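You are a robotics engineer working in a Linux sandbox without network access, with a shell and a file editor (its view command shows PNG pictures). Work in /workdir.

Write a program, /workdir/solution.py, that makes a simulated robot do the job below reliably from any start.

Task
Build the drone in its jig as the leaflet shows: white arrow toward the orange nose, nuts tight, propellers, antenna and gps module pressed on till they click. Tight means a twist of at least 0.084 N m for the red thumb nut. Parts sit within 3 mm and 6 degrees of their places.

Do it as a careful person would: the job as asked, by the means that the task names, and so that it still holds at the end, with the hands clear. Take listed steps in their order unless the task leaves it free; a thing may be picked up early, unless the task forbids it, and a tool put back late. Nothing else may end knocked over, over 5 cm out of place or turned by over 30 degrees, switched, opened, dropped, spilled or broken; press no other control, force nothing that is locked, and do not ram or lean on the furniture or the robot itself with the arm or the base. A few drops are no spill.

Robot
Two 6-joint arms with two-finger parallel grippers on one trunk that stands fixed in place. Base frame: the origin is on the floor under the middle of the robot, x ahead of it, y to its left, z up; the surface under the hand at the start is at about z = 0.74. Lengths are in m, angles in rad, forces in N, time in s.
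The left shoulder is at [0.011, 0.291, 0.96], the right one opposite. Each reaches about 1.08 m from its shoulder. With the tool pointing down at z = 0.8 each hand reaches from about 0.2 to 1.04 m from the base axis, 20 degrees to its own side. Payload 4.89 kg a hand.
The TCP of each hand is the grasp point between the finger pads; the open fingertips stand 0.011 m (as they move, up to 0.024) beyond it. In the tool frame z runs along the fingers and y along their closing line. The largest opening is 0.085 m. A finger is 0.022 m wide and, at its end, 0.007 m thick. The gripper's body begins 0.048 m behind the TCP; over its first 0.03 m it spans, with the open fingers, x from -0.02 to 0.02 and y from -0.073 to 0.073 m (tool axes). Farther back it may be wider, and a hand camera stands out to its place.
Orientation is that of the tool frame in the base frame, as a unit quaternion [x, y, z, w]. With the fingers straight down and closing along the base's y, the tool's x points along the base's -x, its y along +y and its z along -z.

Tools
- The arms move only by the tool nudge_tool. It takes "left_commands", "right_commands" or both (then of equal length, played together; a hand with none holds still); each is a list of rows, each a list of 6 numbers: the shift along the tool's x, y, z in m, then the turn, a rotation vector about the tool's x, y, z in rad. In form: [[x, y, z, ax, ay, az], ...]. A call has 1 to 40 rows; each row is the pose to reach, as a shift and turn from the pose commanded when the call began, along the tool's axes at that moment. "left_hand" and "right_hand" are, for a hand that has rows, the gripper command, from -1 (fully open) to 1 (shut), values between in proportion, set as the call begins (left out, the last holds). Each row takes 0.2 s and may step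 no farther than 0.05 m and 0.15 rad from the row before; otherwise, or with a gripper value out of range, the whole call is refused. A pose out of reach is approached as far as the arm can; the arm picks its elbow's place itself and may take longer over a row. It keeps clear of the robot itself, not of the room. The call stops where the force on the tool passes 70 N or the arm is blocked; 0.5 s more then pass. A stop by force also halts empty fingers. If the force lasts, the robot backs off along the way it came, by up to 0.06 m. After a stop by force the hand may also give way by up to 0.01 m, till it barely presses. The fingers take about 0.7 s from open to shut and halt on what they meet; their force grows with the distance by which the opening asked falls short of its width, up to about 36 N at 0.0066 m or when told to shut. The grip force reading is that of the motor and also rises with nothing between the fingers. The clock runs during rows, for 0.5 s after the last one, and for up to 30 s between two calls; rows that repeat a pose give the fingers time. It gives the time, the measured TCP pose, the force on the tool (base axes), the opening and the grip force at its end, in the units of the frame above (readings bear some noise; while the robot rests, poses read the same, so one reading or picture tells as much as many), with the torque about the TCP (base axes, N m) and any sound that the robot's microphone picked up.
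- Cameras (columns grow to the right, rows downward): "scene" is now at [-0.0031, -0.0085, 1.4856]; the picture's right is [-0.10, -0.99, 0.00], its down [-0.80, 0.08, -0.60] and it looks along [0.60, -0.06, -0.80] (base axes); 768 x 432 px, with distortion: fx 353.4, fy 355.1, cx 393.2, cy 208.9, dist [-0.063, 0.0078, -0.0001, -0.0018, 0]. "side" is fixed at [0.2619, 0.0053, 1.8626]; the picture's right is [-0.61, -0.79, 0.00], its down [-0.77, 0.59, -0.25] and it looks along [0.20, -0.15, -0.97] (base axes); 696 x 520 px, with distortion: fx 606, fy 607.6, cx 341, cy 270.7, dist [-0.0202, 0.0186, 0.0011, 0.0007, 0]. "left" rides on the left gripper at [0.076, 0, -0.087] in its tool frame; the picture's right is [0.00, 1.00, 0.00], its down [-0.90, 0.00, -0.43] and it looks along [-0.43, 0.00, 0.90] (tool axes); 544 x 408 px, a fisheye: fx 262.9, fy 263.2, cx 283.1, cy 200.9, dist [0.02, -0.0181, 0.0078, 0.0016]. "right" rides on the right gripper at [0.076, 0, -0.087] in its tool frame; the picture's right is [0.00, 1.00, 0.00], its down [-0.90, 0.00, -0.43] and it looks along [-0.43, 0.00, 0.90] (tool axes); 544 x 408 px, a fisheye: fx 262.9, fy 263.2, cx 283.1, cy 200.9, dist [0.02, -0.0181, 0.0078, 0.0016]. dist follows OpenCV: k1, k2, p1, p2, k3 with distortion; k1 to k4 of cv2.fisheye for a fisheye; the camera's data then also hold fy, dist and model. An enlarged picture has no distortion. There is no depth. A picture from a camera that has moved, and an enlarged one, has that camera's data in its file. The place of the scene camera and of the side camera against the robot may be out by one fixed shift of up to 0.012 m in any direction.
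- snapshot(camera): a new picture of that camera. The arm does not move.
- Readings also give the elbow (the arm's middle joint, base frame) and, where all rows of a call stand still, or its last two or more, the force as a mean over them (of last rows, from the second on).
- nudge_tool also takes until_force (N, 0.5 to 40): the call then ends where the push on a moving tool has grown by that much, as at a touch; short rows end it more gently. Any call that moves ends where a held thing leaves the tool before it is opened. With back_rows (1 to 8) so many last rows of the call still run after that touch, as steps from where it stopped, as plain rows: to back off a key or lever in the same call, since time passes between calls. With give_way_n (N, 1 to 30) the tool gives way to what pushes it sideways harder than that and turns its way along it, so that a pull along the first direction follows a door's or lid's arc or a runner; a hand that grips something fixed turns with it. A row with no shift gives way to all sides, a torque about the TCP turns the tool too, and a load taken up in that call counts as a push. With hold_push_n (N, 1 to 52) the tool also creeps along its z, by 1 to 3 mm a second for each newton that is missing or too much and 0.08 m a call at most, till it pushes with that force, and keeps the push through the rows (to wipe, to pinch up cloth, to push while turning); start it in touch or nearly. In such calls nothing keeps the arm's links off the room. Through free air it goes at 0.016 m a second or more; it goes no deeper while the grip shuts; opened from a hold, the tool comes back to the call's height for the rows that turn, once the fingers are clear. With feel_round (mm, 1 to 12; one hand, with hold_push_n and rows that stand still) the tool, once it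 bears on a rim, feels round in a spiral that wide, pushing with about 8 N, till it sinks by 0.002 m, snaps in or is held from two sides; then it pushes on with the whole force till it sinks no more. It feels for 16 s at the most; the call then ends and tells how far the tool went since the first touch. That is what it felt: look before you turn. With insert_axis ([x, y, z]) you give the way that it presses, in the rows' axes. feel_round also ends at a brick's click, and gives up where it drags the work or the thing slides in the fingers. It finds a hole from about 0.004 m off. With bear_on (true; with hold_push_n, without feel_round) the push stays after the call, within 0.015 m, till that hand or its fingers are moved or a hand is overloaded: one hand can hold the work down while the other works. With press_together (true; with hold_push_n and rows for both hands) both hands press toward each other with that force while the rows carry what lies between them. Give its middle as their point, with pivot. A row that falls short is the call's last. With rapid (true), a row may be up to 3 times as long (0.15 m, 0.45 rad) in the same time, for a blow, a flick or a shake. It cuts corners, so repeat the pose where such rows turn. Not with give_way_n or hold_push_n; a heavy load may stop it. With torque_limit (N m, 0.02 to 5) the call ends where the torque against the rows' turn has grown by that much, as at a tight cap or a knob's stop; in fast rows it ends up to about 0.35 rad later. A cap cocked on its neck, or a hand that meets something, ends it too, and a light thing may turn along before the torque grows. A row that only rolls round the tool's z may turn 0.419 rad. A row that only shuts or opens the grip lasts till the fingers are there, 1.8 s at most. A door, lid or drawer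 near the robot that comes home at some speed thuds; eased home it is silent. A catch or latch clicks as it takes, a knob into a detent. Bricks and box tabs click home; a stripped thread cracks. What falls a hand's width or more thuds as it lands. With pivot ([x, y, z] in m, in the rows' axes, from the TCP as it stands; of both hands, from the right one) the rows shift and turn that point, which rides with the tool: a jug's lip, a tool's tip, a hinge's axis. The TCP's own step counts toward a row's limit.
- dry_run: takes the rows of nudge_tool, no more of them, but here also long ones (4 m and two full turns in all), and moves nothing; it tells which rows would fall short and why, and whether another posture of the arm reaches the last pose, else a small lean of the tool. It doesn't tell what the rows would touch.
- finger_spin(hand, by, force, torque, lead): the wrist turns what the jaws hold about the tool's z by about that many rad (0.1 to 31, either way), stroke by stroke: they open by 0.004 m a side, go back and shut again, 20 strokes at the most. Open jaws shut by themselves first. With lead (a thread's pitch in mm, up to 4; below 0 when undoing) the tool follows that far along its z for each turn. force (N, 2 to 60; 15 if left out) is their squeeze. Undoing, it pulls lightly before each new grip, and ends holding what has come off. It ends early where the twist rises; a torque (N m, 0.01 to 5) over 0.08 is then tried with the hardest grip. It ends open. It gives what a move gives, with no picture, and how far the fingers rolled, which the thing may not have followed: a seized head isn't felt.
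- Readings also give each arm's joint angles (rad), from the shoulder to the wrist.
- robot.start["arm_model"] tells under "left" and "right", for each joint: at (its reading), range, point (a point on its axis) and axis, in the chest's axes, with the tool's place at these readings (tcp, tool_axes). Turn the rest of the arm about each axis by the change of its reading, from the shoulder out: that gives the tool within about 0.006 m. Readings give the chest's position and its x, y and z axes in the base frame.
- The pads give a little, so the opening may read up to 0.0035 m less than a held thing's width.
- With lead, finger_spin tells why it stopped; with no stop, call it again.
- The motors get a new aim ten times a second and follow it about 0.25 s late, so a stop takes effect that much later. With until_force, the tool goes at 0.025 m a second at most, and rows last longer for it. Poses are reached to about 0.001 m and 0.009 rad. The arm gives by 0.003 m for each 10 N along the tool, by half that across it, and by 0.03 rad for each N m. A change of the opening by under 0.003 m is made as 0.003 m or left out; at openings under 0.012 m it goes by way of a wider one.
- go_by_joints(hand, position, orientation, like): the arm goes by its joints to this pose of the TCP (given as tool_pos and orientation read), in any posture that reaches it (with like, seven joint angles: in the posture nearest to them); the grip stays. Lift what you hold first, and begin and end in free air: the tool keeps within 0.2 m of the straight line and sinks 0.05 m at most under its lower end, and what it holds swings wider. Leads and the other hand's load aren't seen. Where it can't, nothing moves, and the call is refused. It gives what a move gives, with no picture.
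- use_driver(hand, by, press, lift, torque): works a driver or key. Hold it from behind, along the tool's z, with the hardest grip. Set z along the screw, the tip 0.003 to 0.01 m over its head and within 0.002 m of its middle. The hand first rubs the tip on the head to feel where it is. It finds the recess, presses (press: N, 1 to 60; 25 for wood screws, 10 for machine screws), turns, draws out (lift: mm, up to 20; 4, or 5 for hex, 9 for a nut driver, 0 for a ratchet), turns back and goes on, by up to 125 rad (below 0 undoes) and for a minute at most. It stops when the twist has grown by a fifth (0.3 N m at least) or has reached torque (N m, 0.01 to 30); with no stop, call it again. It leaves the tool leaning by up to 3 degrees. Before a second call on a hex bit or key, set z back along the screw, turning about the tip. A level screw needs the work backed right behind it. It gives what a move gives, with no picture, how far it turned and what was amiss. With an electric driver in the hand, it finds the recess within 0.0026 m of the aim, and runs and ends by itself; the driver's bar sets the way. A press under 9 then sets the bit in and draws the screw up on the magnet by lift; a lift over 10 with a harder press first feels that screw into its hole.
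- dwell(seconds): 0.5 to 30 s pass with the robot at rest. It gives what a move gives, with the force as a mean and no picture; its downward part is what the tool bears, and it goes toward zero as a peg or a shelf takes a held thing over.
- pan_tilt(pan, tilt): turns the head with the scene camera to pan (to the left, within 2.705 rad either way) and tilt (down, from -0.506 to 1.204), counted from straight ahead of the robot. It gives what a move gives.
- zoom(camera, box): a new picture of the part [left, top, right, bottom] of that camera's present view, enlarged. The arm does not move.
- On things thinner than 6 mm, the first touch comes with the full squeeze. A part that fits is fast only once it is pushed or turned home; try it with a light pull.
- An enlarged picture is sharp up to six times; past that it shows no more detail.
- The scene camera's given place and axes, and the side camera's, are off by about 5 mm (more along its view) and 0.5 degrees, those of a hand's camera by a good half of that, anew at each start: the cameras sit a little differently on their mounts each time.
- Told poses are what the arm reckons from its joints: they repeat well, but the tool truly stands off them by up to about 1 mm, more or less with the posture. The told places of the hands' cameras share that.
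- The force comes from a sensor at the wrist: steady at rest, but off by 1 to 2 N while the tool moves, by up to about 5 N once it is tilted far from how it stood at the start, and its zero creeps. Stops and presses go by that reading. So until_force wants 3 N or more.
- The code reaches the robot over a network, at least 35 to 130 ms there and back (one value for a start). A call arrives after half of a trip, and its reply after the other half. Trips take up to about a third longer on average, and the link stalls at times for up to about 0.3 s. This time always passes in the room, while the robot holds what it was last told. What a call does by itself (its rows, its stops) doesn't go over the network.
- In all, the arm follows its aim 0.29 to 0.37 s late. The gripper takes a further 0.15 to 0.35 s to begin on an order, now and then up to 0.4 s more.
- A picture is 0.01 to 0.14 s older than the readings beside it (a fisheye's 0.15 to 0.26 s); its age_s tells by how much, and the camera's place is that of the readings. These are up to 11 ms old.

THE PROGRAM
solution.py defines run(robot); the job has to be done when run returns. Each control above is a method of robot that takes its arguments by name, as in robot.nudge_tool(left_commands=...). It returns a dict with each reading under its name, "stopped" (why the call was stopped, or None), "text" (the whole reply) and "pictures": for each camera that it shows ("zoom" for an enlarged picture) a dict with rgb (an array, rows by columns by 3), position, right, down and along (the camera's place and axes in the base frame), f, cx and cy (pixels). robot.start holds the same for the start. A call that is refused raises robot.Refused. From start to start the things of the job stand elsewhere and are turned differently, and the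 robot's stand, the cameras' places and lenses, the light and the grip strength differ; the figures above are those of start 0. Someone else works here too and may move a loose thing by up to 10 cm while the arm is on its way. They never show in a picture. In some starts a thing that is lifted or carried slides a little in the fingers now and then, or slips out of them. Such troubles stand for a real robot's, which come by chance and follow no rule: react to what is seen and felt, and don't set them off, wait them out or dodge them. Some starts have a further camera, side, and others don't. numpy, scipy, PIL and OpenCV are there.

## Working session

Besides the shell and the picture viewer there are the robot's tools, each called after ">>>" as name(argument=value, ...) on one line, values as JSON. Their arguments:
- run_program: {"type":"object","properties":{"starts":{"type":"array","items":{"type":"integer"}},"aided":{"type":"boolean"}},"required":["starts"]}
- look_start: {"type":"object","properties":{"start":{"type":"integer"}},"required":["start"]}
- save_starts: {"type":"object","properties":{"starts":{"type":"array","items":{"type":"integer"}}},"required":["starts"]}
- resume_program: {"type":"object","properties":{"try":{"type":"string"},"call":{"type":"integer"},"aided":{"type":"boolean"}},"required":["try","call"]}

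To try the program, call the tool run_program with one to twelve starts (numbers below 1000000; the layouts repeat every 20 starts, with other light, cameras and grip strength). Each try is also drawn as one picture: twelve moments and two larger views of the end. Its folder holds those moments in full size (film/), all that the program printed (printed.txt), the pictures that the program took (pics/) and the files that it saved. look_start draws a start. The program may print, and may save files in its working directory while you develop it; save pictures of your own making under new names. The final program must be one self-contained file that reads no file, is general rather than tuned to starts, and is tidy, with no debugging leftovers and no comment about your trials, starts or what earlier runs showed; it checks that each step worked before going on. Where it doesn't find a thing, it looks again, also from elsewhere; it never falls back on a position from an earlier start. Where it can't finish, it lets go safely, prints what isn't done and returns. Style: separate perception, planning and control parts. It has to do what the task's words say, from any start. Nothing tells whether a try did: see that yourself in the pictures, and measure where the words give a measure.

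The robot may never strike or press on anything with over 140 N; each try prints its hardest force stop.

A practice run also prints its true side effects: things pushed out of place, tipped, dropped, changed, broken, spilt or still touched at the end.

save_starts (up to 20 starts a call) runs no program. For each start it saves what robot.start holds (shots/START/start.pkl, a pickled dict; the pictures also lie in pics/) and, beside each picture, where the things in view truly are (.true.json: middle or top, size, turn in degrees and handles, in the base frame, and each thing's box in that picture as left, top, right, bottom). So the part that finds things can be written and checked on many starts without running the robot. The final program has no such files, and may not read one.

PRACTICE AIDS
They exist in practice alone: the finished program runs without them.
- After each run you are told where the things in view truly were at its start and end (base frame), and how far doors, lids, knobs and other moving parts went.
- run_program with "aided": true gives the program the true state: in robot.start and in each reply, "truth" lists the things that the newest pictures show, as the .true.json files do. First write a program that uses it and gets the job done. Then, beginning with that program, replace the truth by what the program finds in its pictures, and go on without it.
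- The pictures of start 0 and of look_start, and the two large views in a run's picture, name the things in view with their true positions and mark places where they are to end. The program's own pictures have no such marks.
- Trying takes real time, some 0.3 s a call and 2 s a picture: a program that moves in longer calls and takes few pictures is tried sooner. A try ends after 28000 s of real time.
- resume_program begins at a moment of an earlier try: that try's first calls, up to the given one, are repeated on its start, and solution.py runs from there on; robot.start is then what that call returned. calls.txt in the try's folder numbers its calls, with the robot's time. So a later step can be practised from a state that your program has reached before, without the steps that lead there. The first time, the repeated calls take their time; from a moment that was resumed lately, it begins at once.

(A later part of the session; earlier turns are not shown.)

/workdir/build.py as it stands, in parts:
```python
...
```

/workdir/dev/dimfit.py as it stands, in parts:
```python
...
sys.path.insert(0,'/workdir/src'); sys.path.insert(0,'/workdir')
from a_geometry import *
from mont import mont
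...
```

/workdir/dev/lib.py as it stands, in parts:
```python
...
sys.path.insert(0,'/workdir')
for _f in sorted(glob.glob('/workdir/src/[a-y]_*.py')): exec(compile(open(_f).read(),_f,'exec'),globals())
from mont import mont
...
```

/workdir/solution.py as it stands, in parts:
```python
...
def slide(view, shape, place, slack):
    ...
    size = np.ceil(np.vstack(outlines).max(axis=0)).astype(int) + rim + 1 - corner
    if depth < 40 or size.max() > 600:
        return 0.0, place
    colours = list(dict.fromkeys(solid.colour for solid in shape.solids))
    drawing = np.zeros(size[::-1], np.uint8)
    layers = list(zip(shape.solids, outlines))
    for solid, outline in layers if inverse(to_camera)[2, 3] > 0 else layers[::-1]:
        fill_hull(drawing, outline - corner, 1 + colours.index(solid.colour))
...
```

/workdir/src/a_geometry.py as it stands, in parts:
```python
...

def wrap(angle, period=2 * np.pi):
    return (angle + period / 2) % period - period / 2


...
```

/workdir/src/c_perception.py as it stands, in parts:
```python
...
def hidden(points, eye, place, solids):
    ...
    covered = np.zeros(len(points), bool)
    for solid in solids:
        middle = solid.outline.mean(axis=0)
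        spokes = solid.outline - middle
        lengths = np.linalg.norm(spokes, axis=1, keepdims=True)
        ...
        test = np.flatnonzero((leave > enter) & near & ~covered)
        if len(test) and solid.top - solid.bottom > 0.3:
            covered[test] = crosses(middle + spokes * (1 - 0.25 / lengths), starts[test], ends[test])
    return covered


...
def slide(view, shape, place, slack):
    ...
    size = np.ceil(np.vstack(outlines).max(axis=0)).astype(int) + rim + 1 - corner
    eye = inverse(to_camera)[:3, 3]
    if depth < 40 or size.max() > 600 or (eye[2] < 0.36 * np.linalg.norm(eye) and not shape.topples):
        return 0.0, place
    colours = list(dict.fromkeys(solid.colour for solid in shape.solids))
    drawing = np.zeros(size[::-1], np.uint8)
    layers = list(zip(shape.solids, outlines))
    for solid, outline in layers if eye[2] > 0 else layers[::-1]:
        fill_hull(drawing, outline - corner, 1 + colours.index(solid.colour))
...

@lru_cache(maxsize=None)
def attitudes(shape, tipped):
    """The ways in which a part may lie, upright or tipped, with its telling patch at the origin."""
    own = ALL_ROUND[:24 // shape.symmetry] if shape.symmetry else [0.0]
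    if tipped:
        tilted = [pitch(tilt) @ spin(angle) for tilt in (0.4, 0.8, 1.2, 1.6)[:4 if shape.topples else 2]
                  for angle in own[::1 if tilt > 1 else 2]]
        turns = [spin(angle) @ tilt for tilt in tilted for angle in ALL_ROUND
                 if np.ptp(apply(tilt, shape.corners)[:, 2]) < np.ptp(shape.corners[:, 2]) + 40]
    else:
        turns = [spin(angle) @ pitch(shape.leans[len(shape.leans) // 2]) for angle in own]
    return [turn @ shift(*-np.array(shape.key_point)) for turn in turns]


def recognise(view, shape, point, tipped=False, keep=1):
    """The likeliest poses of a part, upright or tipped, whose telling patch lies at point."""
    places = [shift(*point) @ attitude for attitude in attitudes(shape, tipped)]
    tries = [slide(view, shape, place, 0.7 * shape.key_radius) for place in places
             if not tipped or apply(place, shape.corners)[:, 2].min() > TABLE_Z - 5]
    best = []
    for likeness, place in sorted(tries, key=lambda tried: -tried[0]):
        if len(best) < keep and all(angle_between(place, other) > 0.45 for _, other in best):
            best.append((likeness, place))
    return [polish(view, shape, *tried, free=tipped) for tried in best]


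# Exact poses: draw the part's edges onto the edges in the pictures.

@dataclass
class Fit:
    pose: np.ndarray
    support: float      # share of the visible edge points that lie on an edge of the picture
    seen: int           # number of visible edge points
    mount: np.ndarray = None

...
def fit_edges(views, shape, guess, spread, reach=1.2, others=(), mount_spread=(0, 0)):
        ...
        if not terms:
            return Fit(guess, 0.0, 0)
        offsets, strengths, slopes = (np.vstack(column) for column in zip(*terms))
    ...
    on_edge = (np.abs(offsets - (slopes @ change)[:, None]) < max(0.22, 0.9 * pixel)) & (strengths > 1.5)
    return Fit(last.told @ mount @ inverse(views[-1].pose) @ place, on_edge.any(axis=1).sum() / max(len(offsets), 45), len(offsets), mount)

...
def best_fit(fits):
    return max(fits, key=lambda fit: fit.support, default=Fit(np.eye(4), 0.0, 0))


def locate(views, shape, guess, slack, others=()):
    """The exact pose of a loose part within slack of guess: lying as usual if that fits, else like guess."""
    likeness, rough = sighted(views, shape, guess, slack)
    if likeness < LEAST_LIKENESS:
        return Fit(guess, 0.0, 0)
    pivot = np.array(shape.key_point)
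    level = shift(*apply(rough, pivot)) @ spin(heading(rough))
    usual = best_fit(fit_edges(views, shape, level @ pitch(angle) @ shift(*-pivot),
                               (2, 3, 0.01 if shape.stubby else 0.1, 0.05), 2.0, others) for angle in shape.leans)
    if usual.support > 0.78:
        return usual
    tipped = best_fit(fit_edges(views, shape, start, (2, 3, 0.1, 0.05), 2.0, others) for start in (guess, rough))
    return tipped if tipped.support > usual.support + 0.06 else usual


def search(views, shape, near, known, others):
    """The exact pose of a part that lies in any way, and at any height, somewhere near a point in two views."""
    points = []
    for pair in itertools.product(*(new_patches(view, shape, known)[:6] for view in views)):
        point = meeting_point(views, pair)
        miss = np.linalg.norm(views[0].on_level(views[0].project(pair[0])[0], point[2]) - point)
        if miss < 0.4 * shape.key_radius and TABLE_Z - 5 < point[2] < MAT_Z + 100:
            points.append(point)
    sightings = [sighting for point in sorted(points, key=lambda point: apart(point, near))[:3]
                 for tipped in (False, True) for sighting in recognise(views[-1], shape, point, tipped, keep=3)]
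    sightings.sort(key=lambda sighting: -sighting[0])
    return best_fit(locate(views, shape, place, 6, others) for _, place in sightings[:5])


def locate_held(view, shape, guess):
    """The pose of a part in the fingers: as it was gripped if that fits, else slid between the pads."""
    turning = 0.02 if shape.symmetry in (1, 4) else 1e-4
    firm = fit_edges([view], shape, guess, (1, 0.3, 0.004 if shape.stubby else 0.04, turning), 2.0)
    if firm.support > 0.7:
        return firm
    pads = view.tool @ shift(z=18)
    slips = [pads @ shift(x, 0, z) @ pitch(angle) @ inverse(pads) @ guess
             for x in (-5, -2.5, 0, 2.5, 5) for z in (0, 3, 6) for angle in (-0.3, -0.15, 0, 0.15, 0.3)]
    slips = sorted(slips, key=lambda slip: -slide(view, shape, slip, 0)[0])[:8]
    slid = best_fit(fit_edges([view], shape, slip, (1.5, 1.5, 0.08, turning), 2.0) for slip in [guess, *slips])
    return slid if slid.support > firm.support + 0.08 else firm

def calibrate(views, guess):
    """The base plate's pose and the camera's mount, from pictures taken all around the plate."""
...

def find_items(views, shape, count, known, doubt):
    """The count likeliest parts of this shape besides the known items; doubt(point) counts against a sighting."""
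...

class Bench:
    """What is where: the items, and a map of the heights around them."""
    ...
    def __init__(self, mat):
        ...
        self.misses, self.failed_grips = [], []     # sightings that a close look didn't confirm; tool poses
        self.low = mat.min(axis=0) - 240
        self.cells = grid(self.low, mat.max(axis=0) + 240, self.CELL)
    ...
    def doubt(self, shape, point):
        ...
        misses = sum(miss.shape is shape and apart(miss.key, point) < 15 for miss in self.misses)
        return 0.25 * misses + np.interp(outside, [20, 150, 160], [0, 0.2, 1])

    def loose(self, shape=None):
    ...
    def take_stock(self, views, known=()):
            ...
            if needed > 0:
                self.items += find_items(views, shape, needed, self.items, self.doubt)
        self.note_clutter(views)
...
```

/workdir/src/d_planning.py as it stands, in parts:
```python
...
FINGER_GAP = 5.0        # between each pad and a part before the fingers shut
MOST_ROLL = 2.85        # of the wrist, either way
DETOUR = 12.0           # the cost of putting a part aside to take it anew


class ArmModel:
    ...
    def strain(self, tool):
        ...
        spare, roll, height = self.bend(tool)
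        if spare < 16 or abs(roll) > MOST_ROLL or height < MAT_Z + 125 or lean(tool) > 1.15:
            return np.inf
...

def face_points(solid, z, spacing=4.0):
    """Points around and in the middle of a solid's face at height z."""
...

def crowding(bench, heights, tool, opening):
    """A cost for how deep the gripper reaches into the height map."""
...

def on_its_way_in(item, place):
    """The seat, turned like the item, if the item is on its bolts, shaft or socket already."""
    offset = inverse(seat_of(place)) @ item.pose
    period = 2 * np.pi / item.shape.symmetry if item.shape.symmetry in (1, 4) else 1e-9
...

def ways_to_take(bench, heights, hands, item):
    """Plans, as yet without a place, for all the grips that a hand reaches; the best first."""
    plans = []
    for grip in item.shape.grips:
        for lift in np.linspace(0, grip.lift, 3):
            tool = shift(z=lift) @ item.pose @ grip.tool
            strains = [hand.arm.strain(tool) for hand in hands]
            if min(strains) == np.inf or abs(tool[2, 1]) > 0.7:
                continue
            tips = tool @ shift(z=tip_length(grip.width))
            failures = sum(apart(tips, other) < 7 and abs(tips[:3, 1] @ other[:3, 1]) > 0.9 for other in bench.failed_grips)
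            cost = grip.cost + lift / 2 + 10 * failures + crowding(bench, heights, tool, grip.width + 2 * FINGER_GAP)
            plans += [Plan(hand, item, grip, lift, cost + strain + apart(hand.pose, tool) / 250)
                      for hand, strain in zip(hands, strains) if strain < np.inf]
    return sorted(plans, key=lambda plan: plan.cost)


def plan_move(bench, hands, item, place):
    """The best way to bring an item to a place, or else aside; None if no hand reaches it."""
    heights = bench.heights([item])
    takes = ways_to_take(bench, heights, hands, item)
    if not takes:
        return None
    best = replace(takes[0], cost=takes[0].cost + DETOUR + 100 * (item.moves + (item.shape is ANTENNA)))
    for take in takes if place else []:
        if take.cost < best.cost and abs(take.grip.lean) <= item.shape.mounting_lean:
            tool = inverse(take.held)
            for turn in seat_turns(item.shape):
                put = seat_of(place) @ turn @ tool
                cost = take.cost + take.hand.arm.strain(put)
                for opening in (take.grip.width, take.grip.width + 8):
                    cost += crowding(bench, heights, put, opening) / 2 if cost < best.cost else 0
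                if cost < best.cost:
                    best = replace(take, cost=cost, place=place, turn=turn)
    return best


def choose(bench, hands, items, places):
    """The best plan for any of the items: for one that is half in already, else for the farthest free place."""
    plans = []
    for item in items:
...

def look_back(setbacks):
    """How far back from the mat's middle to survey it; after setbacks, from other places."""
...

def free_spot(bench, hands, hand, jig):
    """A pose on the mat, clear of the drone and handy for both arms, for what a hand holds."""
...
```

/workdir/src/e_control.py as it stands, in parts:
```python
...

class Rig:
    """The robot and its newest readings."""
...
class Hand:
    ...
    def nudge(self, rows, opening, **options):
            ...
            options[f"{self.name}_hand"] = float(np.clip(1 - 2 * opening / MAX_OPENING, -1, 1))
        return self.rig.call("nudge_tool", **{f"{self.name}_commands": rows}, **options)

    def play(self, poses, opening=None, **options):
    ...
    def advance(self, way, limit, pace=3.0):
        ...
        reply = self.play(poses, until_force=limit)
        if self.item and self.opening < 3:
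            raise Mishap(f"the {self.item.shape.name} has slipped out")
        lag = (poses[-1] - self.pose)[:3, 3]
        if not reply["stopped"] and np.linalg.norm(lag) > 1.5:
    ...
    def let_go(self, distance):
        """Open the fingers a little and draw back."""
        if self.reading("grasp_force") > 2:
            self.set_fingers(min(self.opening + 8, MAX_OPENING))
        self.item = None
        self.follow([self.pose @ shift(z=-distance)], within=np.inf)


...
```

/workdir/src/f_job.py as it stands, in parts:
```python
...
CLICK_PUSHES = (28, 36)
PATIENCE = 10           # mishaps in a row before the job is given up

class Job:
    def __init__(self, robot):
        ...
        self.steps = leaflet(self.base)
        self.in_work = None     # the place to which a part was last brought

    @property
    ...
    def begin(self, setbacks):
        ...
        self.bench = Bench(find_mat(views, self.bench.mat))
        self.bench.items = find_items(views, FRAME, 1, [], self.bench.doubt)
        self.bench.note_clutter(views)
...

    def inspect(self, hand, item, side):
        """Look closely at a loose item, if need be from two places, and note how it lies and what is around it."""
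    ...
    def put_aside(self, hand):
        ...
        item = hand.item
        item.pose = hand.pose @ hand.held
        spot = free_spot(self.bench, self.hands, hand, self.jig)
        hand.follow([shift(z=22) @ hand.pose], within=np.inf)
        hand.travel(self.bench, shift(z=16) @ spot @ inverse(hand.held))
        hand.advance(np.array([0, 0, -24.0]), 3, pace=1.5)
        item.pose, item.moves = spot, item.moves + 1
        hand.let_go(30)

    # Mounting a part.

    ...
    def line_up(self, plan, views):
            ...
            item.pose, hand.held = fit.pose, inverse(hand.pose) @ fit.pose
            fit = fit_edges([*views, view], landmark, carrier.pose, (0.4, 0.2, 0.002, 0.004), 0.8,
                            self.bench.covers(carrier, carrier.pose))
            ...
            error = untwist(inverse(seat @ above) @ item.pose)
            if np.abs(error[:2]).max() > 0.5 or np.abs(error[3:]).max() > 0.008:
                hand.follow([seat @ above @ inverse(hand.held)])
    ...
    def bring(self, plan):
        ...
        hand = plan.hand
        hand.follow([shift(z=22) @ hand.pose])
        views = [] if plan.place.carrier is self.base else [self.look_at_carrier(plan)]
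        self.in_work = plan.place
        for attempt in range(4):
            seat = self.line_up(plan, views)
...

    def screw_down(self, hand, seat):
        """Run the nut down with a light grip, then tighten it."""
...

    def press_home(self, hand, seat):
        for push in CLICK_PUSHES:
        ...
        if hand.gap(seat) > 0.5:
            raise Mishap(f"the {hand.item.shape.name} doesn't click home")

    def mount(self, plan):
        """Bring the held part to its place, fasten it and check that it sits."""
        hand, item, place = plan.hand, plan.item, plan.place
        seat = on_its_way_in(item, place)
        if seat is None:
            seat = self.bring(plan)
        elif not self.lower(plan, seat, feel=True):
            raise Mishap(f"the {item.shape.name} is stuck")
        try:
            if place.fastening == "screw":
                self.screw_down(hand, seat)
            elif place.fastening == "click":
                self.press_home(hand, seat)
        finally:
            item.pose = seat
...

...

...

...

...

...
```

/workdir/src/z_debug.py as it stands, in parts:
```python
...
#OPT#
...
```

```bash
cd /workdir; cat > dev/ed.py <<'EOF'
def sub(path, old, new, count=1):
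    path='/workdir/src/'+dict(a='a_geometry',b='b_kit',c='c_perception',d='d_planning',e='e_control',f='f_job',z='z_debug')[path]+'.py'
    s=open(path).read()
    assert s.count(old)>=1, (path, old[:70])
    assert count!=1 or s.count(old)==1, ('many', path, old[:70])
    open(path,'w').write(s.replace(old,new))
def span(path, start, end, new):
    """replace from the start marker up to (not including) the end marker"""
    path='/workdir/src/'+dict(a='a_geometry',b='b_kit',c='c_perception',d='d_planning',e='e_control',f='f_job',z='z_debug')[path]+'.py'
    s=open(path).read(); assert s.count(start)==1, (s.count(start), start); a=s.index(start); b=s.index(end,a) if end else len(s)
    open(path,'w').write(s[:a]+new+s[b:])
EOF
cd dev; python3 - <<'EOF'
from ed import *
sub('c','''        if len(test) and solid.top - solid.bottom > 0.3:
''','''        if len(test):
''')
sub('c','''    for solid in solids:
        middle = solid.outline.mean(axis=0)
        spokes''','''    for solid in (solid for solid in solids if np.max(solid.top - solid.bottom) > 0.3):
        middle = solid.outline.mean(axis=0)
        spokes''')
sub('c','''    eye = inverse(to_camera)[:3, 3]
    if depth < 40 or size.max() > 600 or (eye[2] < 0.36 * np.linalg.norm(eye) and not shape.topples):
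        return 0.0, place
''','''    if depth < 40 or size.max() > 600:
        return 0.0, place
''')
sub('c',"for solid, outline in layers if eye[2] > 0 else layers[::-1]:","for solid, outline in layers if inverse(to_camera)[2, 3] > 0 else layers[::-1]:")
span('c','@lru_cache(maxsize=None)\ndef attitudes','# Exact poses','''@lru_cache(maxsize=None)
def attitudes(shape, most):
    """The ways in which a part may lie, upright or tilted by up to most, with its telling patch at the origin."""
    own = ALL_ROUND[:24 // shape.symmetry] if shape.symmetry else [0.0]
    if most:
        tilted = [pitch(angle) @ spin(turn) for angle in np.arange(1, 9) * np.pi / 8 if angle <= most for turn in own[::2]]
        turns = [spin(side) @ turn for turn in tilted if np.ptp(apply(turn, shape.corners)[:, 2]) < 90
                 for side in (ALL_ROUND if tilt(turn) < 3 else ALL_ROUND[:2])]
    else:
        turns = [spin(angle) @ pitch(shape.leans[len(shape.leans) // 2]) for angle in own]
    return [turn @ shift(*-np.array(shape.key_point)) for turn in turns]


def lowest(shape, place):
    return apply(place, shape.corners)[:, 2].min()


def recognise(view, shape, places, most, keep):
    """The likeliest poses near these places, as pairs of likeness and pose; most bounds the tilt."""
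    best = []
    for likeness, place in sorted((slide(view, shape, place, 0.7 * shape.key_radius) for place in places),
                                  key=lambda tried: -tried[0]):
        if len(best) < keep and all(angle_between(place, other) > 0.45 for _, other in best):
            best.append((likeness, place))
    best = [polish(view, shape, *tried, free=most > 0) for tried in best]
    eyes = [apply(inverse(place), view.eye) for _, place in best]
    return [tried for tried, eye in zip(best, eyes) if not most or np.arccos(eye[2] / np.linalg.norm(eye)) < most + 0.4]


''')
sub('c','''    seen: int           # number of visible edge points
''','')
sub('c',"Fit(guess, 0.0, 0)","Fit(guess, 0.0)",0)
sub('c',"Fit(np.eye(4), 0.0, 0)","Fit(np.eye(4), 0.0)")
sub('c','''    return Fit(last.told @ mount @ inverse(views[-1].pose) @ place, on_edge.any(axis=1).sum() / max(len(offsets), 45), len(offsets), mount)''',
'''    support = on_edge.any(axis=1).sum() / max(len(offsets), 45)
    return Fit(last.told @ mount @ inverse(views[-1].pose) @ place, support, mount)''')
span('c','def locate(views','def calibrate(','''def locate(views, shape, guess, slack, others=()):
    """The exact pose of a loose part within slack of guess: lying as usual if that fits, else like guess."""
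    likeness, rough = sighted(views, shape, guess, slack)
    if likeness < LEAST_LIKENESS:
        return Fit(guess, 0.0)
    pivot = np.array(shape.key_point)
    level = shift(*apply(rough, pivot)) @ spin(heading(rough))
    usual = best_fit(fit_edges(views, shape, level @ pitch(angle) @ shift(*-pivot),
                               (2, 3, 0.01 if shape.stubby else 0.1, 0.05), 2.0, others)
                     for angle in shape.leans if tilt(guess) < 1)
    if usual.support > 0.78:
        return usual
    tipped = best_fit(fit_edges(views, shape, start, (2, 3, 0.1, 0.05), 2.0, others) for start in (guess, rough))
    return tipped if tipped.support > usual.support + 0.06 else usual


def search(views, shape, near, most, known, others):
    """The exact pose of a part, tilted by up to most and at any height, somewhere near a point in two views."""
    points = []
    for pair in itertools.product(*(new_patches(view, shape, known)[:6] for view in views)):
        point = meeting_point(views, pair)
        miss = np.linalg.norm(views[0].on_level(views[0].project(pair[0])[0], point[2]) - point)
        if miss < 0.4 * shape.key_radius and TABLE_Z - 5 < point[2] < MAT_Z + 100:
            points.append(point)
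    sightings = []
    for point, bound in itertools.product(sorted(points, key=lambda point: apart(point, near))[:3], (0, most)):
        places = [shift(*point) @ attitude for attitude in attitudes(shape, bound)]
        places = [place for place in places if lowest(shape, place) > TABLE_Z - 10]
        sightings += recognise(views[-1], shape, places, bound, keep=4)
    sightings.sort(key=lambda sighting: -sighting[0])
    return best_fit(locate(views, shape, place, 6, others) for _, place in sightings[:8])


def locate_held(view, shape, guess):
    """The pose of a part in the fingers: as it was gripped if that fits, else sunk or swung between the pads."""
    turning = 0.02 if shape.symmetry else 1e-4
    firm = fit_edges([view], shape, guess, (1, 0.3, 0.004 if shape.stubby else 0.04, turning), 2.0)
    if firm.support > 0.7:
        return firm
    pads = view.tool @ shift(z=18)
    slips = [shift(z=-sunk) @ pads @ pitch(angle) @ inverse(pads) @ guess
             for sunk in (0, 2, 4, 6, 8) for angle in np.linspace(-0.3, 0.3, 7)]
    slips = sorted(slips, key=lambda slip: -slide(view, shape, slip, 1.5)[0])[:10]
    slid = best_fit(fit_edges([view], shape, slip, (1, 1, 0.02 if shape.stubby else 0.08, turning), 2.0)
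                    for slip in [guess, *slips])
    return slid if slid.support > firm.support + 0.1 else firm


''')
span('c','def find_items(','class Bench:','''def find_items(views, shape, count, most, known, doubt):
    """The count likeliest parts of this shape, tilted by up to most, besides the known items.

    doubt(shape, point) counts against a sighting at a point.
    """
    def likeliest(sightings):
        found = []
        for merit, likeness, place, view in sorted(sightings, key=lambda sighting: -sighting[0]):
            item = Item(shape, place)
            if likeness > LEAST_LIKENESS and is_new(view, shape, item.key, known + [other for _, other in found]):
                found.append((merit, item))
        return found[:count]

    def sight(view, point, bound):
        pixel = view.project(point)[0]
        places = [shift(*view.on_level(pixel, max(point[2], MAT_Z - lowest(shape, attitude)))) @ attitude
                  for attitude in attitudes(shape, bound)]
        return [(likeness - 0.1 * (bound > 0) - doubt(shape, apply(place, shape.key_point)), likeness, place, view)
                for likeness, place in recognise(view, shape, places, bound, keep=1)]

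    patches = [(view, point) for view in views
               for point in [p for p in new_patches(view, shape, known) if doubt(shape, p) < 1][:count + 12]]
    upright = [sight(view, point, 0)[0] for view, point in patches]
    clear = [item for merit, item in likeliest(upright) if merit > GOOD_LIKENESS]
    if len(clear) == count:
        return clear
    unclear = [patches[k] for k in np.argsort([-sighting[0] for sighting in upright])
               if is_new(patches[k][0], shape, patches[k][1], clear)]
    return [item for _, item in likeliest(sum((sight(*patch, most) for patch in unclear[:8]), upright))]


''')
sub('c','''        self.low = mat.min''','''        self.fallen = set()                         # shapes of which a part may lie in any way
        self.low = mat.min''')
sub('c','''        return 0.25 * misses + np.interp(outside, [20, 150, 160], [0, 0.2, 1])
''','''        return 0.8 * (1 - 0.7 ** misses) + np.interp(outside, [20, 150, 160], [0, 0.19, 1])

    def most_tilt(self, shape):
        return np.pi if shape in self.fallen else 1.7 if shape.topples else 0.8
''')
sub('c',"find_items(views, shape, needed, self.items, self.doubt)","find_items(views, shape, needed, self.most_tilt(shape), self.items, self.doubt)")
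sub('z',"s{f.support:.2f}/{f.seen}","s{f.support:.2f}")
sub('z',"l{np.degrees(lean(T)):.1f}","l{np.degrees(tilt(T) if T[2,2] > -0.3 or not tool else lean(T)):.1f}")
sub('z',"def _show(T):","def _show(T, tool=False):")
sub('z',"{_show(h.pose)}","{_show(h.pose, True)}")
EOF
sed -i 's/lean(T)/tilt(T)/' lib.py; sed -i 's/lean(f\[/tilt(f[/' dims.py nut3.py blade.py; cat stock.py; cat gps2.py; cat dry.py | head -30
```

```text
from fv import *
import sys,lib
NM={'motor arm':ARM,'clamp':CLAMP,'speed':SPEED,'flight':FLIGHT,'pod':POD,'tail':TAIL,'top plate':TOP,'nut':NUT,'gps':GPS,'antenna':ANTENNA}
run=sys.argv[1]
for s in map(int,sys.argv[2:]):
    R=Run(f'{run}_{s}')
    th=json.load(open(f'/workdir/shots/{s%20}/pics/000_scene.true.json'))['things']
    vs=[R.view(n) for n in sorted(R.raw)[:4]]
    t0=time.time(); b=Bench(find_mat(vs,None)); b.items=find_items(vs,FRAME,1,[],b.doubt); b.items[0].mounted=True; b.take_stock(vs); out=[]
    for it in b.items:
        l=max(slide(v,it.shape,it.pose,3)[0] for v in vs if v.covers(v.project(it.key))[0])
        c=[np.array(t['centre'])*1000 for t in th for k,sh in NM.items() if k in t['name'] and sh is it.shape]
        e=min([apart(apply(it.pose,it.shape.middle),x) for x in c],default=0)
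        out.append(f"{it.shape.name[:2]}{l*100:.0f}"+(f"(l{np.degrees(lean(it.pose)):.0f})" if lean(it.pose)>0.2 else '')+(f"!!{e:.0f}" if e>14 else ''))
    print(s,len(b.items),f"{time.time()-t0:.0f}s",' '.join(out))
from fv import *
import sys
R=Run(sys.argv[1]); ims=[]
for n in map(int,sys.argv[2:]):
    v=R.view(n)
    for k,p in enumerate(key_patches(v,GPS)[:30]):
        u=recognise(v,GPS,p)[0]; t=recognise(v,GPS,p,True)
        t=t[0] if t else (0,u[1])
        if max(u[0],t[0]-.1)>0.45 and 520<p[0]<1000:
            fu=locate([v],GPS,u[1],3); ft=locate([v],GPS,t[1],3)
            print(n,k,p[:2].round(),f'up {u[0]:.2f} s{fu.support:.2f}/{fu.seen} tip {t[0]:.2f} l{np.degrees(lean(t[1])):.0f} s{ft.support:.2f}/{ft.seen}',apply(t[1],GPS.key_point).round())
# plans the whole job offline from the survey pictures of a run
from fv import *
import sys
class H: pass
for s in map(int,sys.argv[2:]):
    R=Run(f'{sys.argv[1]}_{s}'); st=pickle.load(open(R.d+'/start.pkl','rb'))
    vs=[R.view(n) for n in sorted(R.raw)[:4]]
    b=Bench(find_mat(vs,None)); b.items=find_items(vs,FRAME,1,[],b.doubt); fr=b.items[0]; fr.mounted=True; fr.pose=shift(*fr.pose[:2,3],MAT_Z)@spin(heading(fr.pose)); b.take_stock(vs)
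    hands=[]
    for n in ('left','right'):
        h=H(); h.name=n; h.arm=ArmModel(st,n); h.pose=tool_down((600,250*np.sign(h.arm.shoulder[1]),1000),np.pi); hands.append(h)
    base=Place(FRAME,None,np.eye(4),0,item=fr); out=[]; t0=time.time()
    for places in leaflet(base):
        for _ in range(14):
            empty=[p for p in places if p.item is None]
            if not empty: break
            sh=empty[0].shape
            pl=choose(b,hands,b.loose(sh),[p for p in empty if p.shape is sh])
            if not pl: out.append('NONE:'+sh.name); empty[0].item=Item(sh,seat_of(empty[0]),True); continue
            bl=[i for i in in_the_way(b,pl.place) if i is not pl.item] if pl.place else []
            if bl: pl=choose(b,hands,bl[:1],[])
            it=pl.item; tag=it.shape.name[:2]+pl.hand.name[0].upper()+(f"^{pl.grip.lean}" if pl.grip.lean else '')
            if it.shape is ARM: tag+=f"x{(pl.grip.tool@shift(z=tip_length(pl.grip.width)))[0,3]:.0f}"
            if pl.place: it.pose,it.mounted,pl.place.item=pl.seat,True,it; out.append(tag+f"({pl.cost:.0f})")
            else:
                h=pl.hand; h.item,h.held,h.opening=it,pl.held,pl.grip.width; it.pose=free_spot(b,hands,h,fr.pose); it.moves+=1
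                out.append(tag+f"_{'b' if bl else ''}({it.pose[0,3]:.0f},{it.pose[1,3]:.0f})")
    print(s,fr.pose[:2,3].round(),f"{time.time()-t0:.0f}s",' '.join(out))
```

```bash
cd /workdir/dev; python3 - <<'EOF'
from ed import *
span('d','def face_points(','def crowding(','''def face_points(corners, spacing=4.0):
    """Points around and in the middle of a face."""
    points = [corners.mean(axis=0)]
    for a, b in zip(corners, np.roll(corners, -1, axis=0)):
        points += list(np.linspace(a, b, int(np.linalg.norm(b - a) / spacing) + 1, endpoint=False))
    return np.array(points)


@lru_cache(maxsize=None)
def gripper_points(opening):
    camera, wrist = Solid(rectangle(22, 95, -22, 22), -110, -72, None), Solid(circle(0, 0, 42), -290, -118, None)
    solids = [*gripper_solids(opening), camera, wrist]
    return np.vstack([face_points(at_height(solid.outline, solid.top)) for solid in solids])


@lru_cache(maxsize=None)
def part_points(shape):
    return np.vstack([face_points(face) for solid in shape.solids for face in np.split(solid.corners, 2)])


def fouls(item, tool, width):
    """Whether the gripper, at a tool pose, meets the item anywhere but between its pads."""
    points = apply(inverse(tool) @ item.pose, part_points(item.shape))
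    return any(((points > solid.corners.min(axis=0)) & (points < solid.corners.max(axis=0))).all(axis=1).any()
               for opening in (width + 2, width + 2 * FINGER_GAP) for solid in gripper_solids(opening))


''')
span('d','def ways_to_take(','def look_back(','''def ways_to_take(bench, heights, hands, item):
    """Plans, as yet without a place, for all the grips that a hand reaches; the best first."""
    plans = []
    for grip in item.shape.grips:
        lowest_tool = item.pose @ grip.tool
        if lean(lowest_tool) > MOST_LEAN or abs(lowest_tool[2, 1]) > 0.7:
            continue
        for lift in np.linspace(0, grip.lift, 3):
            tool = shift(z=lift) @ lowest_tool
            strains = [hand.arm.strain(tool) for hand in hands]
            if min(strains) == np.inf or not grip.mounts and fouls(item, tool, grip.width):
                continue
            tips = tool @ shift(z=tip_length(grip.width))
            failures = sum(apart(tips, other) < 7 and abs(tips[:3, 1] @ other[:3, 1]) > 0.9 for other in bench.failed_grips)
            cost = grip.cost + lift + 10 * failures + crowding(bench, heights, tool, grip.width + 2 * FINGER_GAP)
            plans += [Plan(hand, item, grip, lift, cost + strain + apart(hand.pose, tool) / 250)
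                      for hand, strain in zip(hands, strains) if strain < np.inf]
    return sorted(plans, key=lambda plan: plan.cost)


def plan_move(bench, hands, item, place):
    """The best way to bring an item to a place, or else aside; None if no hand reaches it."""
    heights = bench.heights([item])
    takes = ways_to_take(bench, heights, hands, item)
    if not takes:
        return None
    best = replace(takes[0], cost=takes[0].cost + DETOUR * (1 + 3 * item.moves + 4 * (item.shape is ANTENNA)))
    for take in takes if place else []:
        if take.cost < best.cost and take.grip.mounts:
            tool = inverse(take.held)
            for turn in seat_turns(item.shape):
                put = seat_of(place) @ turn @ tool
                cost = take.cost + take.hand.arm.strain(put)
                for opening in (take.grip.width, take.grip.width + 8):
                    cost += crowding(bench, heights, put, opening) / 2 if cost < best.cost else 0
                if cost < best.cost:
                    best = replace(take, cost=cost, place=place, turn=turn)
    return best


def choose(bench, hands, items, places):
    """The best plan for any of the items: for one that is half in already, else for the nearest free place."""
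    plans = []
    for item in items:
        begun = [place for place in places if on_its_way_in(item, place) is not None]
        crowds = {place: len(set(in_the_way(bench, place)) - {item}) for place in begun or places}
        place = min(crowds, key=lambda place: (crowds[place], apart(seat_of(place), item.pose)), default=None)
        if plan := plan_move(bench, hands, item, place):
            plans.append(replace(plan, cost=plan.cost + 20 * crowds.get(place, 0) - 1000 * len(begun)))
    return min(plans, key=lambda plan: plan.cost, default=None)


def in_the_way(bench, place, margin=14):
    """The loose items that lie under or close to the part of a place."""
    seat = seat_of(place)
    outline, items = apply(seat, part_points(place.shape))[:, :2], []
    for item in bench.loose():
        points = apply(item.pose, part_points(item.shape))
        points = points[points[:, 2] > seat[2, 3] - margin, :2]
        stands = item.shape is ANTENNA and tilt(item.pose) < 0.3
        if not stands and apart(item.pose, seat) < 200 and cdist(outline, points).min(initial=margin) < margin:
            items.append(item)
    return items


''')
span('d','def free_spot(',None,'''def resting_pose(shape, held, opening):
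    """A held part on level ground at the origin, as nearly upright as the hand can set it down."""
    upright = pitch(shape.leans[len(shape.leans) // 2]) @ shift(*-shape.middle)
    tool, points = upright @ inverse(held), gripper_points(round(opening))
    axis = np.cross(tool[:3, 2], (0, 0, -1))
    for angle in np.arange(0, lean(tool) + 0.1, 0.1):
        place = pose(turn=angle * axis / (np.linalg.norm(axis) + 1e-9)) @ upright
        place = shift(z=-lowest(shape, place)) @ place
        heights = apply(place @ inverse(held), points)[:, 2]
        if lean(place @ inverse(held)) < MOST_LEAN - 0.1 and (heights > np.where(points[:, 2] > -10, -7, 3)).all():
            break
    return place


def free_spot(bench, hands, hand, jig):
    """A pose on the mat, clear of the drone and handy for both arms, for what a hand holds."""
    item, heights = hand.item, bench.heights([hand.item])
    cells, resting = bench.cells[::6, ::6].reshape(-1, 2), resting_pose(item.shape, hand.held, hand.opening + 8)
    radius = np.linalg.norm(item.shape.corners - item.shape.middle, axis=1).max() + 20 * (tilt(resting) > 0.3)
    bare = (heights == MAT_Z) & (bench.inland > 15)
    room = bench.CELL * cv2.distanceTransform(bare.astype(np.uint8), cv2.DIST_L2, 3)[::6, ::6].ravel() - radius
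    costs = (cdist(cells, [other.arm.shoulder[:2] for other in hands]).max(axis=1)
             + 0.5 * np.linalg.norm(cells - item.key[:2], axis=1) + 20 * np.maximum(22 - room, 0)
             + 20 * np.maximum(135 + radius - np.linalg.norm(cells - jig[:2, 3], axis=1), 0))
    options = []
    for k, angle in itertools.product(np.argsort(costs)[:60], ALL_ROUND[::2]):
        spot = shift(*cells[k], MAT_Z) @ spin(angle) @ resting
        tool = spot @ inverse(hand.held)
        room_cost = crowding(bench, heights, shift(z=8) @ tool, hand.opening + 8)
        options.append((costs[k] / 20 + hand.arm.strain(tool) + room_cost, spot))
    return min(options, key=lambda option: option[0])[1]


def approach_length(bench, plan):
    """From how far back the open fingers come at a part: clear of it and of what is around."""
    heights, width = bench.heights([plan.item]), plan.grip.width
    length = min(tip_length(width) - apply(plan.held, plan.item.shape.corners)[:, 2].min() + 14, 55)
    while length < 100 and crowding(bench, heights, plan.grasp @ shift(z=10 - length), width + 2 * FINGER_GAP):
        length += 10
    return length
''')
sub('d','''MOST_ROLL = 2.85        # of the wrist, either way
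''','''MOST_ROLL = 2.85        # of the wrist, either way
MOST_LEAN = 1.15        # of the hand against the vertical
''')
sub('d',"lean(tool) > 1.15:","lean(tool) > MOST_LEAN:")

sub('e','''        return self.rig.call("nudge_tool", **{f"{self.name}_commands": rows}, **options)
''','''        reply = self.rig.call("nudge_tool", **{f"{self.name}_commands": rows}, **options)
        if self.item and (self.opening < 3 or "left the tool" in (reply["stopped"] or "")):
            item, self.item = self.item, None
            item.pose = self.pose @ self.held
            raise Dropped(item)
        return reply
''')
sub('e','''        if self.item and self.opening < 3:
            raise Mishap(f"the {self.item.shape.name} has slipped out")
''','')
sub('e','''class Rig:''','''class Dropped(Mishap):
    def __init__(self, item):
        super().__init__(f"the {item.shape.name} has slipped out of the fingers")
        self.item = item


class Rig:''')
sub('e','''        if self.reading("grasp_force") > 2:
            self.set_fingers(min(self.opening + 8, MAX_OPENING))
        self.item = None
''','''        self.item = None
        self.set_fingers(min(self.opening + 8, MAX_OPENING))
''')

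sub('f',"PATIENCE = 10 ","PATIENCE = 14 ")
sub('f','''        self.in_work = None     # the place to which a part was last brought
''','''        self.in_work = None     # the part last carried, about where the hand has left it
''')
sub('f',"find_items(views, FRAME, 1, [], self.bench.doubt)","find_items(views, FRAME, 1, 0, [], self.bench.doubt)")
span('f','    def inspect(','    # Mounting a part.','''    def find_near(self, views, item, slack):
        """How an item lies, near where it is thought to be, in two views."""
        covers, known = self.bench.covers(item, item.pose), [other for other in self.bench.items if other is not item]
        return best_fit([locate(views, item.shape, item.pose, slack, covers),
                         search(views, item.shape, item.key, self.bench.most_tilt(item.shape), known, covers)])

    def inspect(self, hand, item, side):
        """Look closely at a loose item, if need be from two places, and note how it lies and what is around it."""
        self.make_room(hand)
        views = [self.look_at(hand, item, side, 45)]
        fit = locate(views, item.shape, item.pose, 10, self.bench.covers(item, item.pose))
        if fit.support < CLEAR or tilt(fit.pose) > 0.35 or item.shape in self.bench.fallen:
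            views.append(self.look_at(hand, item, side, 45, offset=(0, -45 * hand.side, 110)))
            fit = self.find_near(views, item, 10)
        if fit.support < SURE:
            self.bench.misses.append(item)
            raise Mishap(f"the {item.shape.name} isn't where it was seen")
        item.pose = fit.pose
        self.bench.note_clutter(views)
        return views

    def take(self, plan):
        """Grip the item where it lies; returns the plan as it stands after a close look."""
        item, shape, looking = plan.item, plan.item.shape, plan.hand
        views = self.inspect(looking, item, looking.facing(plan.grasp))
        plan = self.plan(shape, [item], [plan.place] if plan.place else [])
        hand, width, over = plan.hand, plan.grip.width, approach_length(self.bench, plan)
        self.make_room(hand)
        hand.travel(self.bench, plan.grasp @ shift(z=-over), width + 2 * FINGER_GAP)
        fit = locate([*views, hand.look([item], 10)], shape, item.pose, 8, self.bench.covers(item, item.pose))
        if fit.support < SURE:
            raise Mishap(f"the {shape.name} has moved")
        item.pose = fit.pose if shape.symmetry else turned_like(fit.pose, item.pose)
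        self.bench.failed_grips.append(plan.grasp @ shift(z=tip_length(width)))
        hand.follow([plan.grasp @ shift(z=10 - over)])
        hand.advance((plan.grasp - hand.pose)[:3, 3], 6, pace=5)
        if (inverse(plan.grasp) @ hand.pose)[2, 3] < -max(2.5, plan.grip.lift - plan.lift + 1):
            raise Mishap(f"the fingers met something on their way to the {shape.name}")
        hand.set_fingers(0)
        if abs(hand.opening - width + 0.5) > 3:
            hand.set_fingers(width + 2 * FINGER_GAP)
            raise Mishap(f"the fingers missed the {shape.name}")
        hand.item, hand.held = item, plan.held
        hand.held[[0, 2], 3] = (inverse(hand.pose) @ item.pose)[[0, 2], 3]
        if on_its_way_in(item, plan.place) is None:
            self.lift(hand)
        self.bench.failed_grips.pop()
        return plan

    def lift(self, hand):
        """Lift the held part off what it lies on, unless it is caught."""
        item = hand.item
        if hand.advance(np.array([0, 0, 24.0]), 12, pace=5)["stopped"]:
            hand.let_go(30)
            raise Mishap(f"the {item.shape.name} is caught")

    def put_aside(self, hand):
        """Set what the hand holds down on a free spot of the mat, as upright as can be."""
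        item = hand.item
        item.pose = hand.pose @ hand.held
        spot = free_spot(self.bench, self.hands, hand, self.jig)
        hand.travel(self.bench, shift(z=16) @ spot @ inverse(hand.held))
        hand.advance(np.array([0, 0, -24.0]), 3, pace=1.5)
        item.pose, item.moves, self.in_work = spot, item.moves + 1, None
        if lean(hand.pose) > 0.4:
            self.bench.fallen.add(item.shape)
        hand.let_go(30)

''')
sub('f','''            item.pose = hand.pose @ hand.held
            view = hand.look([item, carrier], 6)
            fit = locate_held(view, item.shape, item.pose)
            if fit.support < SURE:
                raise Mishap(f"the {item.shape.name} isn't seen in the fingers")
''','''            item.pose = hand.pose @ hand.held
            wide, close = hand.look([item, carrier], 6), hand.look([item], 10)
            fit = locate_held(close, item.shape, item.pose)
            if fit.support < SURE or abs(hand.opening - plan.grip.width) > 3.5:
                raise Mishap(f"the {item.shape.name} doesn't lie well in the fingers")
''')
sub('f',"fit_edges([*views, view], landmark","fit_edges([*views, wide], landmark")
sub('f',"if np.abs(error[:2]).max() > 0.5 or np.abs(error[3:]).max() > 0.008:","if (np.abs(error) > (0.5, 0.5, 1, 0.008, 0.008, 0.008)).any():")
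sub('f','''        hand.follow([shift(z=22) @ hand.pose])
        views = [] if plan.place.carrier is self.base else [self.look_at_carrier(plan)]
        self.in_work = plan.place
''','''        views = [] if plan.place.carrier is self.base else [self.look_at_carrier(plan)]
''')
span('f','    def screw_down(','    def press_home(','''    def screw_down(self, hand):
        """Run the nut down with a light grip, then tighten it."""
        hand.roll(hand.roll_room[0], hold_push_n=3)
        for _ in range(6):
            hand.roll(hand.roll_room[1], opening=21)
            hand.roll(hand.roll_room[0], THREAD_PITCH, opening=11)
            if hand.opening < 11.7:
                raise Mishap("the thumb nut has come off its bolt")
        hand.roll(hand.roll_room[1] / 2, opening=21)
        for _ in range(5):
            turned, tight = hand.spin(12, TIGHT, THREAD_PITCH)
            if tight and turned < 0.5:
                return
        raise Mishap("the thumb nut doesn't get tight")

''')
sub('f','''            raise Mishap(f"the {hand.item.shape.name} doesn't click home")''','''            raise Mishap("the part doesn't click home")''')
span('f','    def mount(','    def fill_one(','''    def mount(self, plan):
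        """Bring the held part to its place, fasten it and check that it sits."""
        hand, item, place = plan.hand, plan.item, plan.place
        seat, self.in_work = on_its_way_in(item, place), item
        if seat is None:
            seat = self.bring(plan)
        elif not self.lower(plan, seat, feel=True):
            raise Mishap(f"the {item.shape.name} is stuck")
        hand.item, item.pose = None, seat
        try:
            if place.fastening == "screw":
                self.screw_down(hand)
            elif place.fastening == "click":
                self.press_home(hand, seat)
        finally:
            hand.let_go(place.depth + 15)
        fit = locate_seated(hand.look([item], 10), item.shape, seat, self.bench.covers(item, seat))
        if fit.support < SURE or not sits(item.shape, fit.pose, seat):
            raise Mishap(f"the {item.shape.name} doesn't sit in its place")
        item.pose, item.mounted, place.item, self.in_work = fit.pose, True, item, None

''')
span('f','    def free_hands(','    def do(','''    def free_hands(self):
        """Put down what the hands still hold, and take them up from the work."""
        for hand in self.hands:
            if hand.item:
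                self.lift(hand)
                self.put_aside(hand)
            elif hand.pose[2, 3] < MAT_Z + 150:
                hand.follow([hand.pose @ shift(z=-35)], within=np.inf)

    def find_again(self):
        """The part last carried, if it is found near where the hand has left it."""
        item, self.in_work = self.in_work, None
        if item is None:
            return []
        self.bench.fallen.add(item.shape)
        hand, spot = self.nearest_hand(item.pose), np.r_[item.key[:2], MAT_Z + 25]
        self.make_room(hand)
        views = []
        for offset in ((35, 0, 120), (-10, -40 * hand.side, 120)):
            hand.hover(self.bench, viewpoint(spot, np.pi, offset), spot, MAX_OPENING)
            views.append(hand.look([Item(item.shape, shift(*spot - item.key) @ item.pose)], 80))
        fit = self.find_near(views, item, 12)
        if fit.support < CLEAR:
            return []
        self.in_work = Item(item.shape, fit.pose, moves=item.moves)
        return [self.in_work]

    def recover(self, setbacks):
        self.free_hands()
        if self.base.item and self.base.item.mounted:
            known = self.find_again()
            self.bench.take_stock(sum(self.survey(look_back(setbacks)).values(), []), known)

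    def persist(self, action):
        """Carry out an action; after a mishap, see how things stand and try again."""
        for setbacks in range(PATIENCE):
            try:
                if setbacks:
                    self.recover(setbacks)
                return action(setbacks)
            except Mishap as mishap:
                print(f"Trying again: {mishap}.")
                if isinstance(mishap, Dropped):
                    self.in_work = mishap.item
        raise Mishap("too many mishaps in a row")

''')
sub('c','def calibrate(views','''def locate_seated(view, shape, seat, others):
    """The pose of a part that has been let go in its seat; a propeller may have turned meanwhile."""
    turn = 0.0
    if shape.symmetry == 3:
        turn = max(np.linspace(-1, 1, 41), key=lambda angle: slide(view, shape, seat @ spin(angle), 2)[0])
    return fit_edges([view], shape, seat @ spin(turn), (0.5, 1, 0.02, 0.03), 2.0, others)


def calibrate(views''')
sub('d','''def on_its_way_in(item, place):
    """The seat, turned like the item, if the item is on its bolts, shaft or socket already."""
''','''def sits(shape, where, seat):
    error = untwist(inverse(seat) @ (where if shape.symmetry in (1, 4) else turned_like(where, seat)))
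    return np.abs(error[:3]).max() < 2.5 and np.abs(error[3:]).max() < 0.08


def on_its_way_in(item, place):
    """The seat, turned like the item, if the item is on its bolts, shaft or socket already."""
    if place is None:
        return None
''')
sub('a','''def wrap(''','''def turned_like(matrix, other):
    """A pose, turned about its z axis to come closest to the other."""
    (xx, xy), (yx, yy) = (matrix[:3, :3].T @ other[:3, :3])[:2, :2]
    return matrix @ spin(np.arctan2(yx - xy, xx + yy))


def wrap(''')
EOF
cd ..; python3 build.py
```

```text
2117 lines
```

```bash
cd /workdir/dev; python3 - <<'EOF'
from ed import *
sub('f','''        if fit.support < SURE:
            raise Mishap(f"the {shape.name} has moved")
        item.pose = fit.pose if shape.symmetry else turned_like(fit.pose, item.pose)
''','''        if fit.support < SURE or angle_between(fit.pose, item.pose) > 0.3:
            raise Mishap(f"the {shape.name} has moved")
        item.pose = fit.pose
''')
sub('f','''        shapes = dict.fromkeys(place.shape for place in places)
        for _ in range(PATIENCE):
            shape = next((shape for shape in shapes if self.bench.loose(shape)), places[0].shape)
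            plan = self.plan(shape, self.bench.loose(shape), [place for place in places if place.shape is shape])
''','''        for _ in range(PATIENCE):
            items = [self.in_work] if self.in_work else max((self.bench.loose(place.shape) for place in places), key=len)
            shape = (items or places)[0].shape
            plan = self.plan(shape, items, [place for place in places if place.shape is shape])
''')
sub('z',"_OPT = dict(resume=None, stop=None, skip='')","_OPT = dict(resume=None, stop=None, skip='', drops=0, most=7, quick='', only='')")
sub('z',"""    for k in ('misses', 'failed_grips'): job.bench.__dict__.setdefault(k, [])
""","""    job.bench.__dict__.setdefault('fallen', set())
    if isinstance(job.in_work, Place): job.in_work = None
""")
sub('z',"_run = run\n","""_follow = Hand.follow
def _hfollow(self, corners, opening=None, within=6.0):
    it, f, names = self.item, _sys._getframe(1), []
    while f: names.append(f.f_code.co_name); f = f.f_back
    if it and _OPT['drops'] and 'bring' in names and names[0] in ('travel', 'hover') and not hasattr(it, 'tried') and _OPT['only'] in it.shape.name:
        it.tried = True
        rng = _D.setdefault('rng', np.random.default_rng(int(abs(self.lens.rgb.sum()) % 100000)))
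        if rng.random() < float(_OPT['drops']) and _D['k'] < int(_OPT['most']):
            _D['k'] += 1
            poses = paced([self.pose, *corners], 25, 0.2)
            k = max(0, len(poses) - 1 - int(rng.uniform(0, 1) * min(len(poses), 9)))
            if k: _follow(self, poses[:k], None, np.inf)
            _L(f"   DROP {it.shape.name} row {k}/{len(poses)} at {_show(self.pose @ self.held)}")
            self.item = None
            self.play((poses[k:] + poses[-1:] * 4)[:4], self.opening + 9, rapid=True)
            self.item = it
            self.set_fingers(0); self.set_fingers(0)
            _L('   DROP failed')
    return _follow(self, corners, opening, within)
Hand.follow = _hfollow
if _OPT['quick']:
    Job.screw_down = lambda self, hand: None
    _sits = sits
    sits = lambda shape, where, seat: _sits(shape, where, seat) or shape is NUT and _sits(shape, shift(z=-3) @ where, seat)
_run = run
""")
sub('z',"def _who(skip=2):","def _who(skip=2):")
EOF
cd ..; python3 build.py; cd dev; sed -i 's/find_items(vs,FRAME,1,\[\],b.doubt)/find_items(vs,FRAME,1,0,[],b.doubt)/; s/lean(it.pose)/tilt(it.pose)/g' stock.py dry.py; time python3 stock.py 017 11 19 5 10; time python3 dry.py 017 3 10 19 1
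```

```text
2142 lines
11 21 6s ba76 mo70 mo67 mo66 mo66 to68 cl86 sp79 fl77 ca76 ta86 an86 th95 th88 th88 th87 gp78(l42) pi92 pi71(l28) ye71 ye66
19 21 14s ba79 mo67 mo65 mo63 mo61 to70 cl81 sp56 fl56 ca90 ta86 an85 th96 th93 th92 th92 gp83 pi92 pi86 ye83 ye81
5 21 6s ba79 mo71 mo70 mo61 mo61 to69 cl86 sp64 fl79 ca77 ta87 an86 th92 th92 th92 th91 gp47 pi90 pi64 ye83 ye82
10 21 6s ba78 mo70 mo65 mo62 mo61 to68 cl82 sp61 fl81 ca80 ta87 an85 th94 th94 th89 th88 gp60 pi89 pi86 ye86 ye85
3 [695. -65.] 12s moLx31(2) moRx31(3) moLx31(4) thR_b(566,0) moLx31(3) clR(3) spL(7) flR(1) caR(4) taR(1) toR(2) thR(1) thR(1) thL(2) thR(2) gpR(1) anR(1) piR(1) yeL(1) yeR(2) piL(2)
10 [697. -70.] 11s moLx31(3) moLx31(3) moLx31(3) moLx61(7) clR(3) spR(2) flR(2) caR(4) taR_(633,-240) taL(5) toR(2) thR(1) thR(1) thR(1) thR(1) gpR(2) anR(1) piR(1) yeL(1) yeR(2) piL(2)
19 [645. -28.] 12s moLx31(2) moRx31(3) moL^0.15x8(11) spR_b(574,-180) moRx61(12) clR(6) spR(1) flR(2) caR(4) taR(1) toR(1) thR(1) thR(1) thR(1) thR(1) gpR(1) anR(1) piR(1) yeL(1) yeR(1) piL(1)
1 [795. -72.] 11s moRx31(3) moRx31(5) moL^0.3x31(7) spR_b(694,-204) moL^0.15x31(14) clR(5) spL(7) flR(1) caR(5) taR(3) toR(3) thR(1) thR(1) thR(1) thR(3) gpR(2) anR(2) piR(2) yeL(1) yeR(3) piL^0.15(5)
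real	0m33.106s
user	0m34.420s
sys	0m0.248s

real	1m36.182s
user	1m36.944s
sys	0m0.187s
```

```bash
cd /workdir/dev; sed -i 's/out.append(tag+f"({pl.cost:.0f})")/out.append(tag+f"({pl.cost:.0f}"+(f",{pl.lift:.1f}" if pl.lift else "")+")")/' dry.py; grep "plan .*mount at \[2[58]" ../runs/017_start10/log.txt | cut -c1-150; python3 dry.py 017 10 3 2 5 7
```

```text
[258]    plan right mount at [25.0, 0.0, 8.0] side 0 lean 0.0 lift 0.0 cost 3.8 item (732.4,-248.2,749.3 y-179.9 l0.3)
[275]    plan right mount at [25.0, 0.0, 8.0] side 0 lean 0.0 lift 0.0 cost 5.0 item (720.4,-355.3,749.3 y176.2 l0.1)
10 [697. -70.] 12s moLx31(3) moLx31(3) moLx31(3) moLx61(7) clR(3) spR(2) flR(2) caR(4) taR_(633,-240) taL(5) toR(2) thR(1) thR(1) thR(1) thR(1) gpR(2) anR(1) piR(1) yeL(1) yeR(2) piL(2)
3 [695. -65.] 11s moLx31(2) moRx31(3) moLx31(4) thR_b(566,0) moLx31(3) clR(3) spL(7) flR(1) caR(4) taR(1) toR(2) thR(1) thR(1) thL(2) thR(2) gpR(1) anR(1) piR(1) yeL(1) yeR(2) piL(2)
2 [693.  79.] 11s moLx31(2) moLx31(2) moLx31(2) thR_b(578,-24) thL_b(566,-60) moLx31(3) clR(3) spR(2) flR(1) caL(4) taR(2) toR(2) thR(1) thL(2) thR(2) thL(2) gpR(1) anR(1) piR(1) yeL(1) yeR(2) piL(2)
5 [646.  77.] 10s moLx31(2) moLx31(2) moLx31(5,2.0) moLx61(6) clR(3) spR(2) flR(1) caR(3) taR(1) toR(2) thL(1) thR(1) thR(2) thL(2) gpR(2) anR(1) piR(1) yeL(1) yeR(2) piL(2)
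7 [793.  25.] 9s moLx31(2) moLx31(2) moLx31(3) moLx31(16) clR(8) spL^-0.15(9) flR(3) caR(5) taR^0.15(4) toR(3) thR(1) thR(2) thR(3) thL(4) gpR(2) anR^0.15(3) piR(1) yeL(1) yeR(4) piL(3)
```

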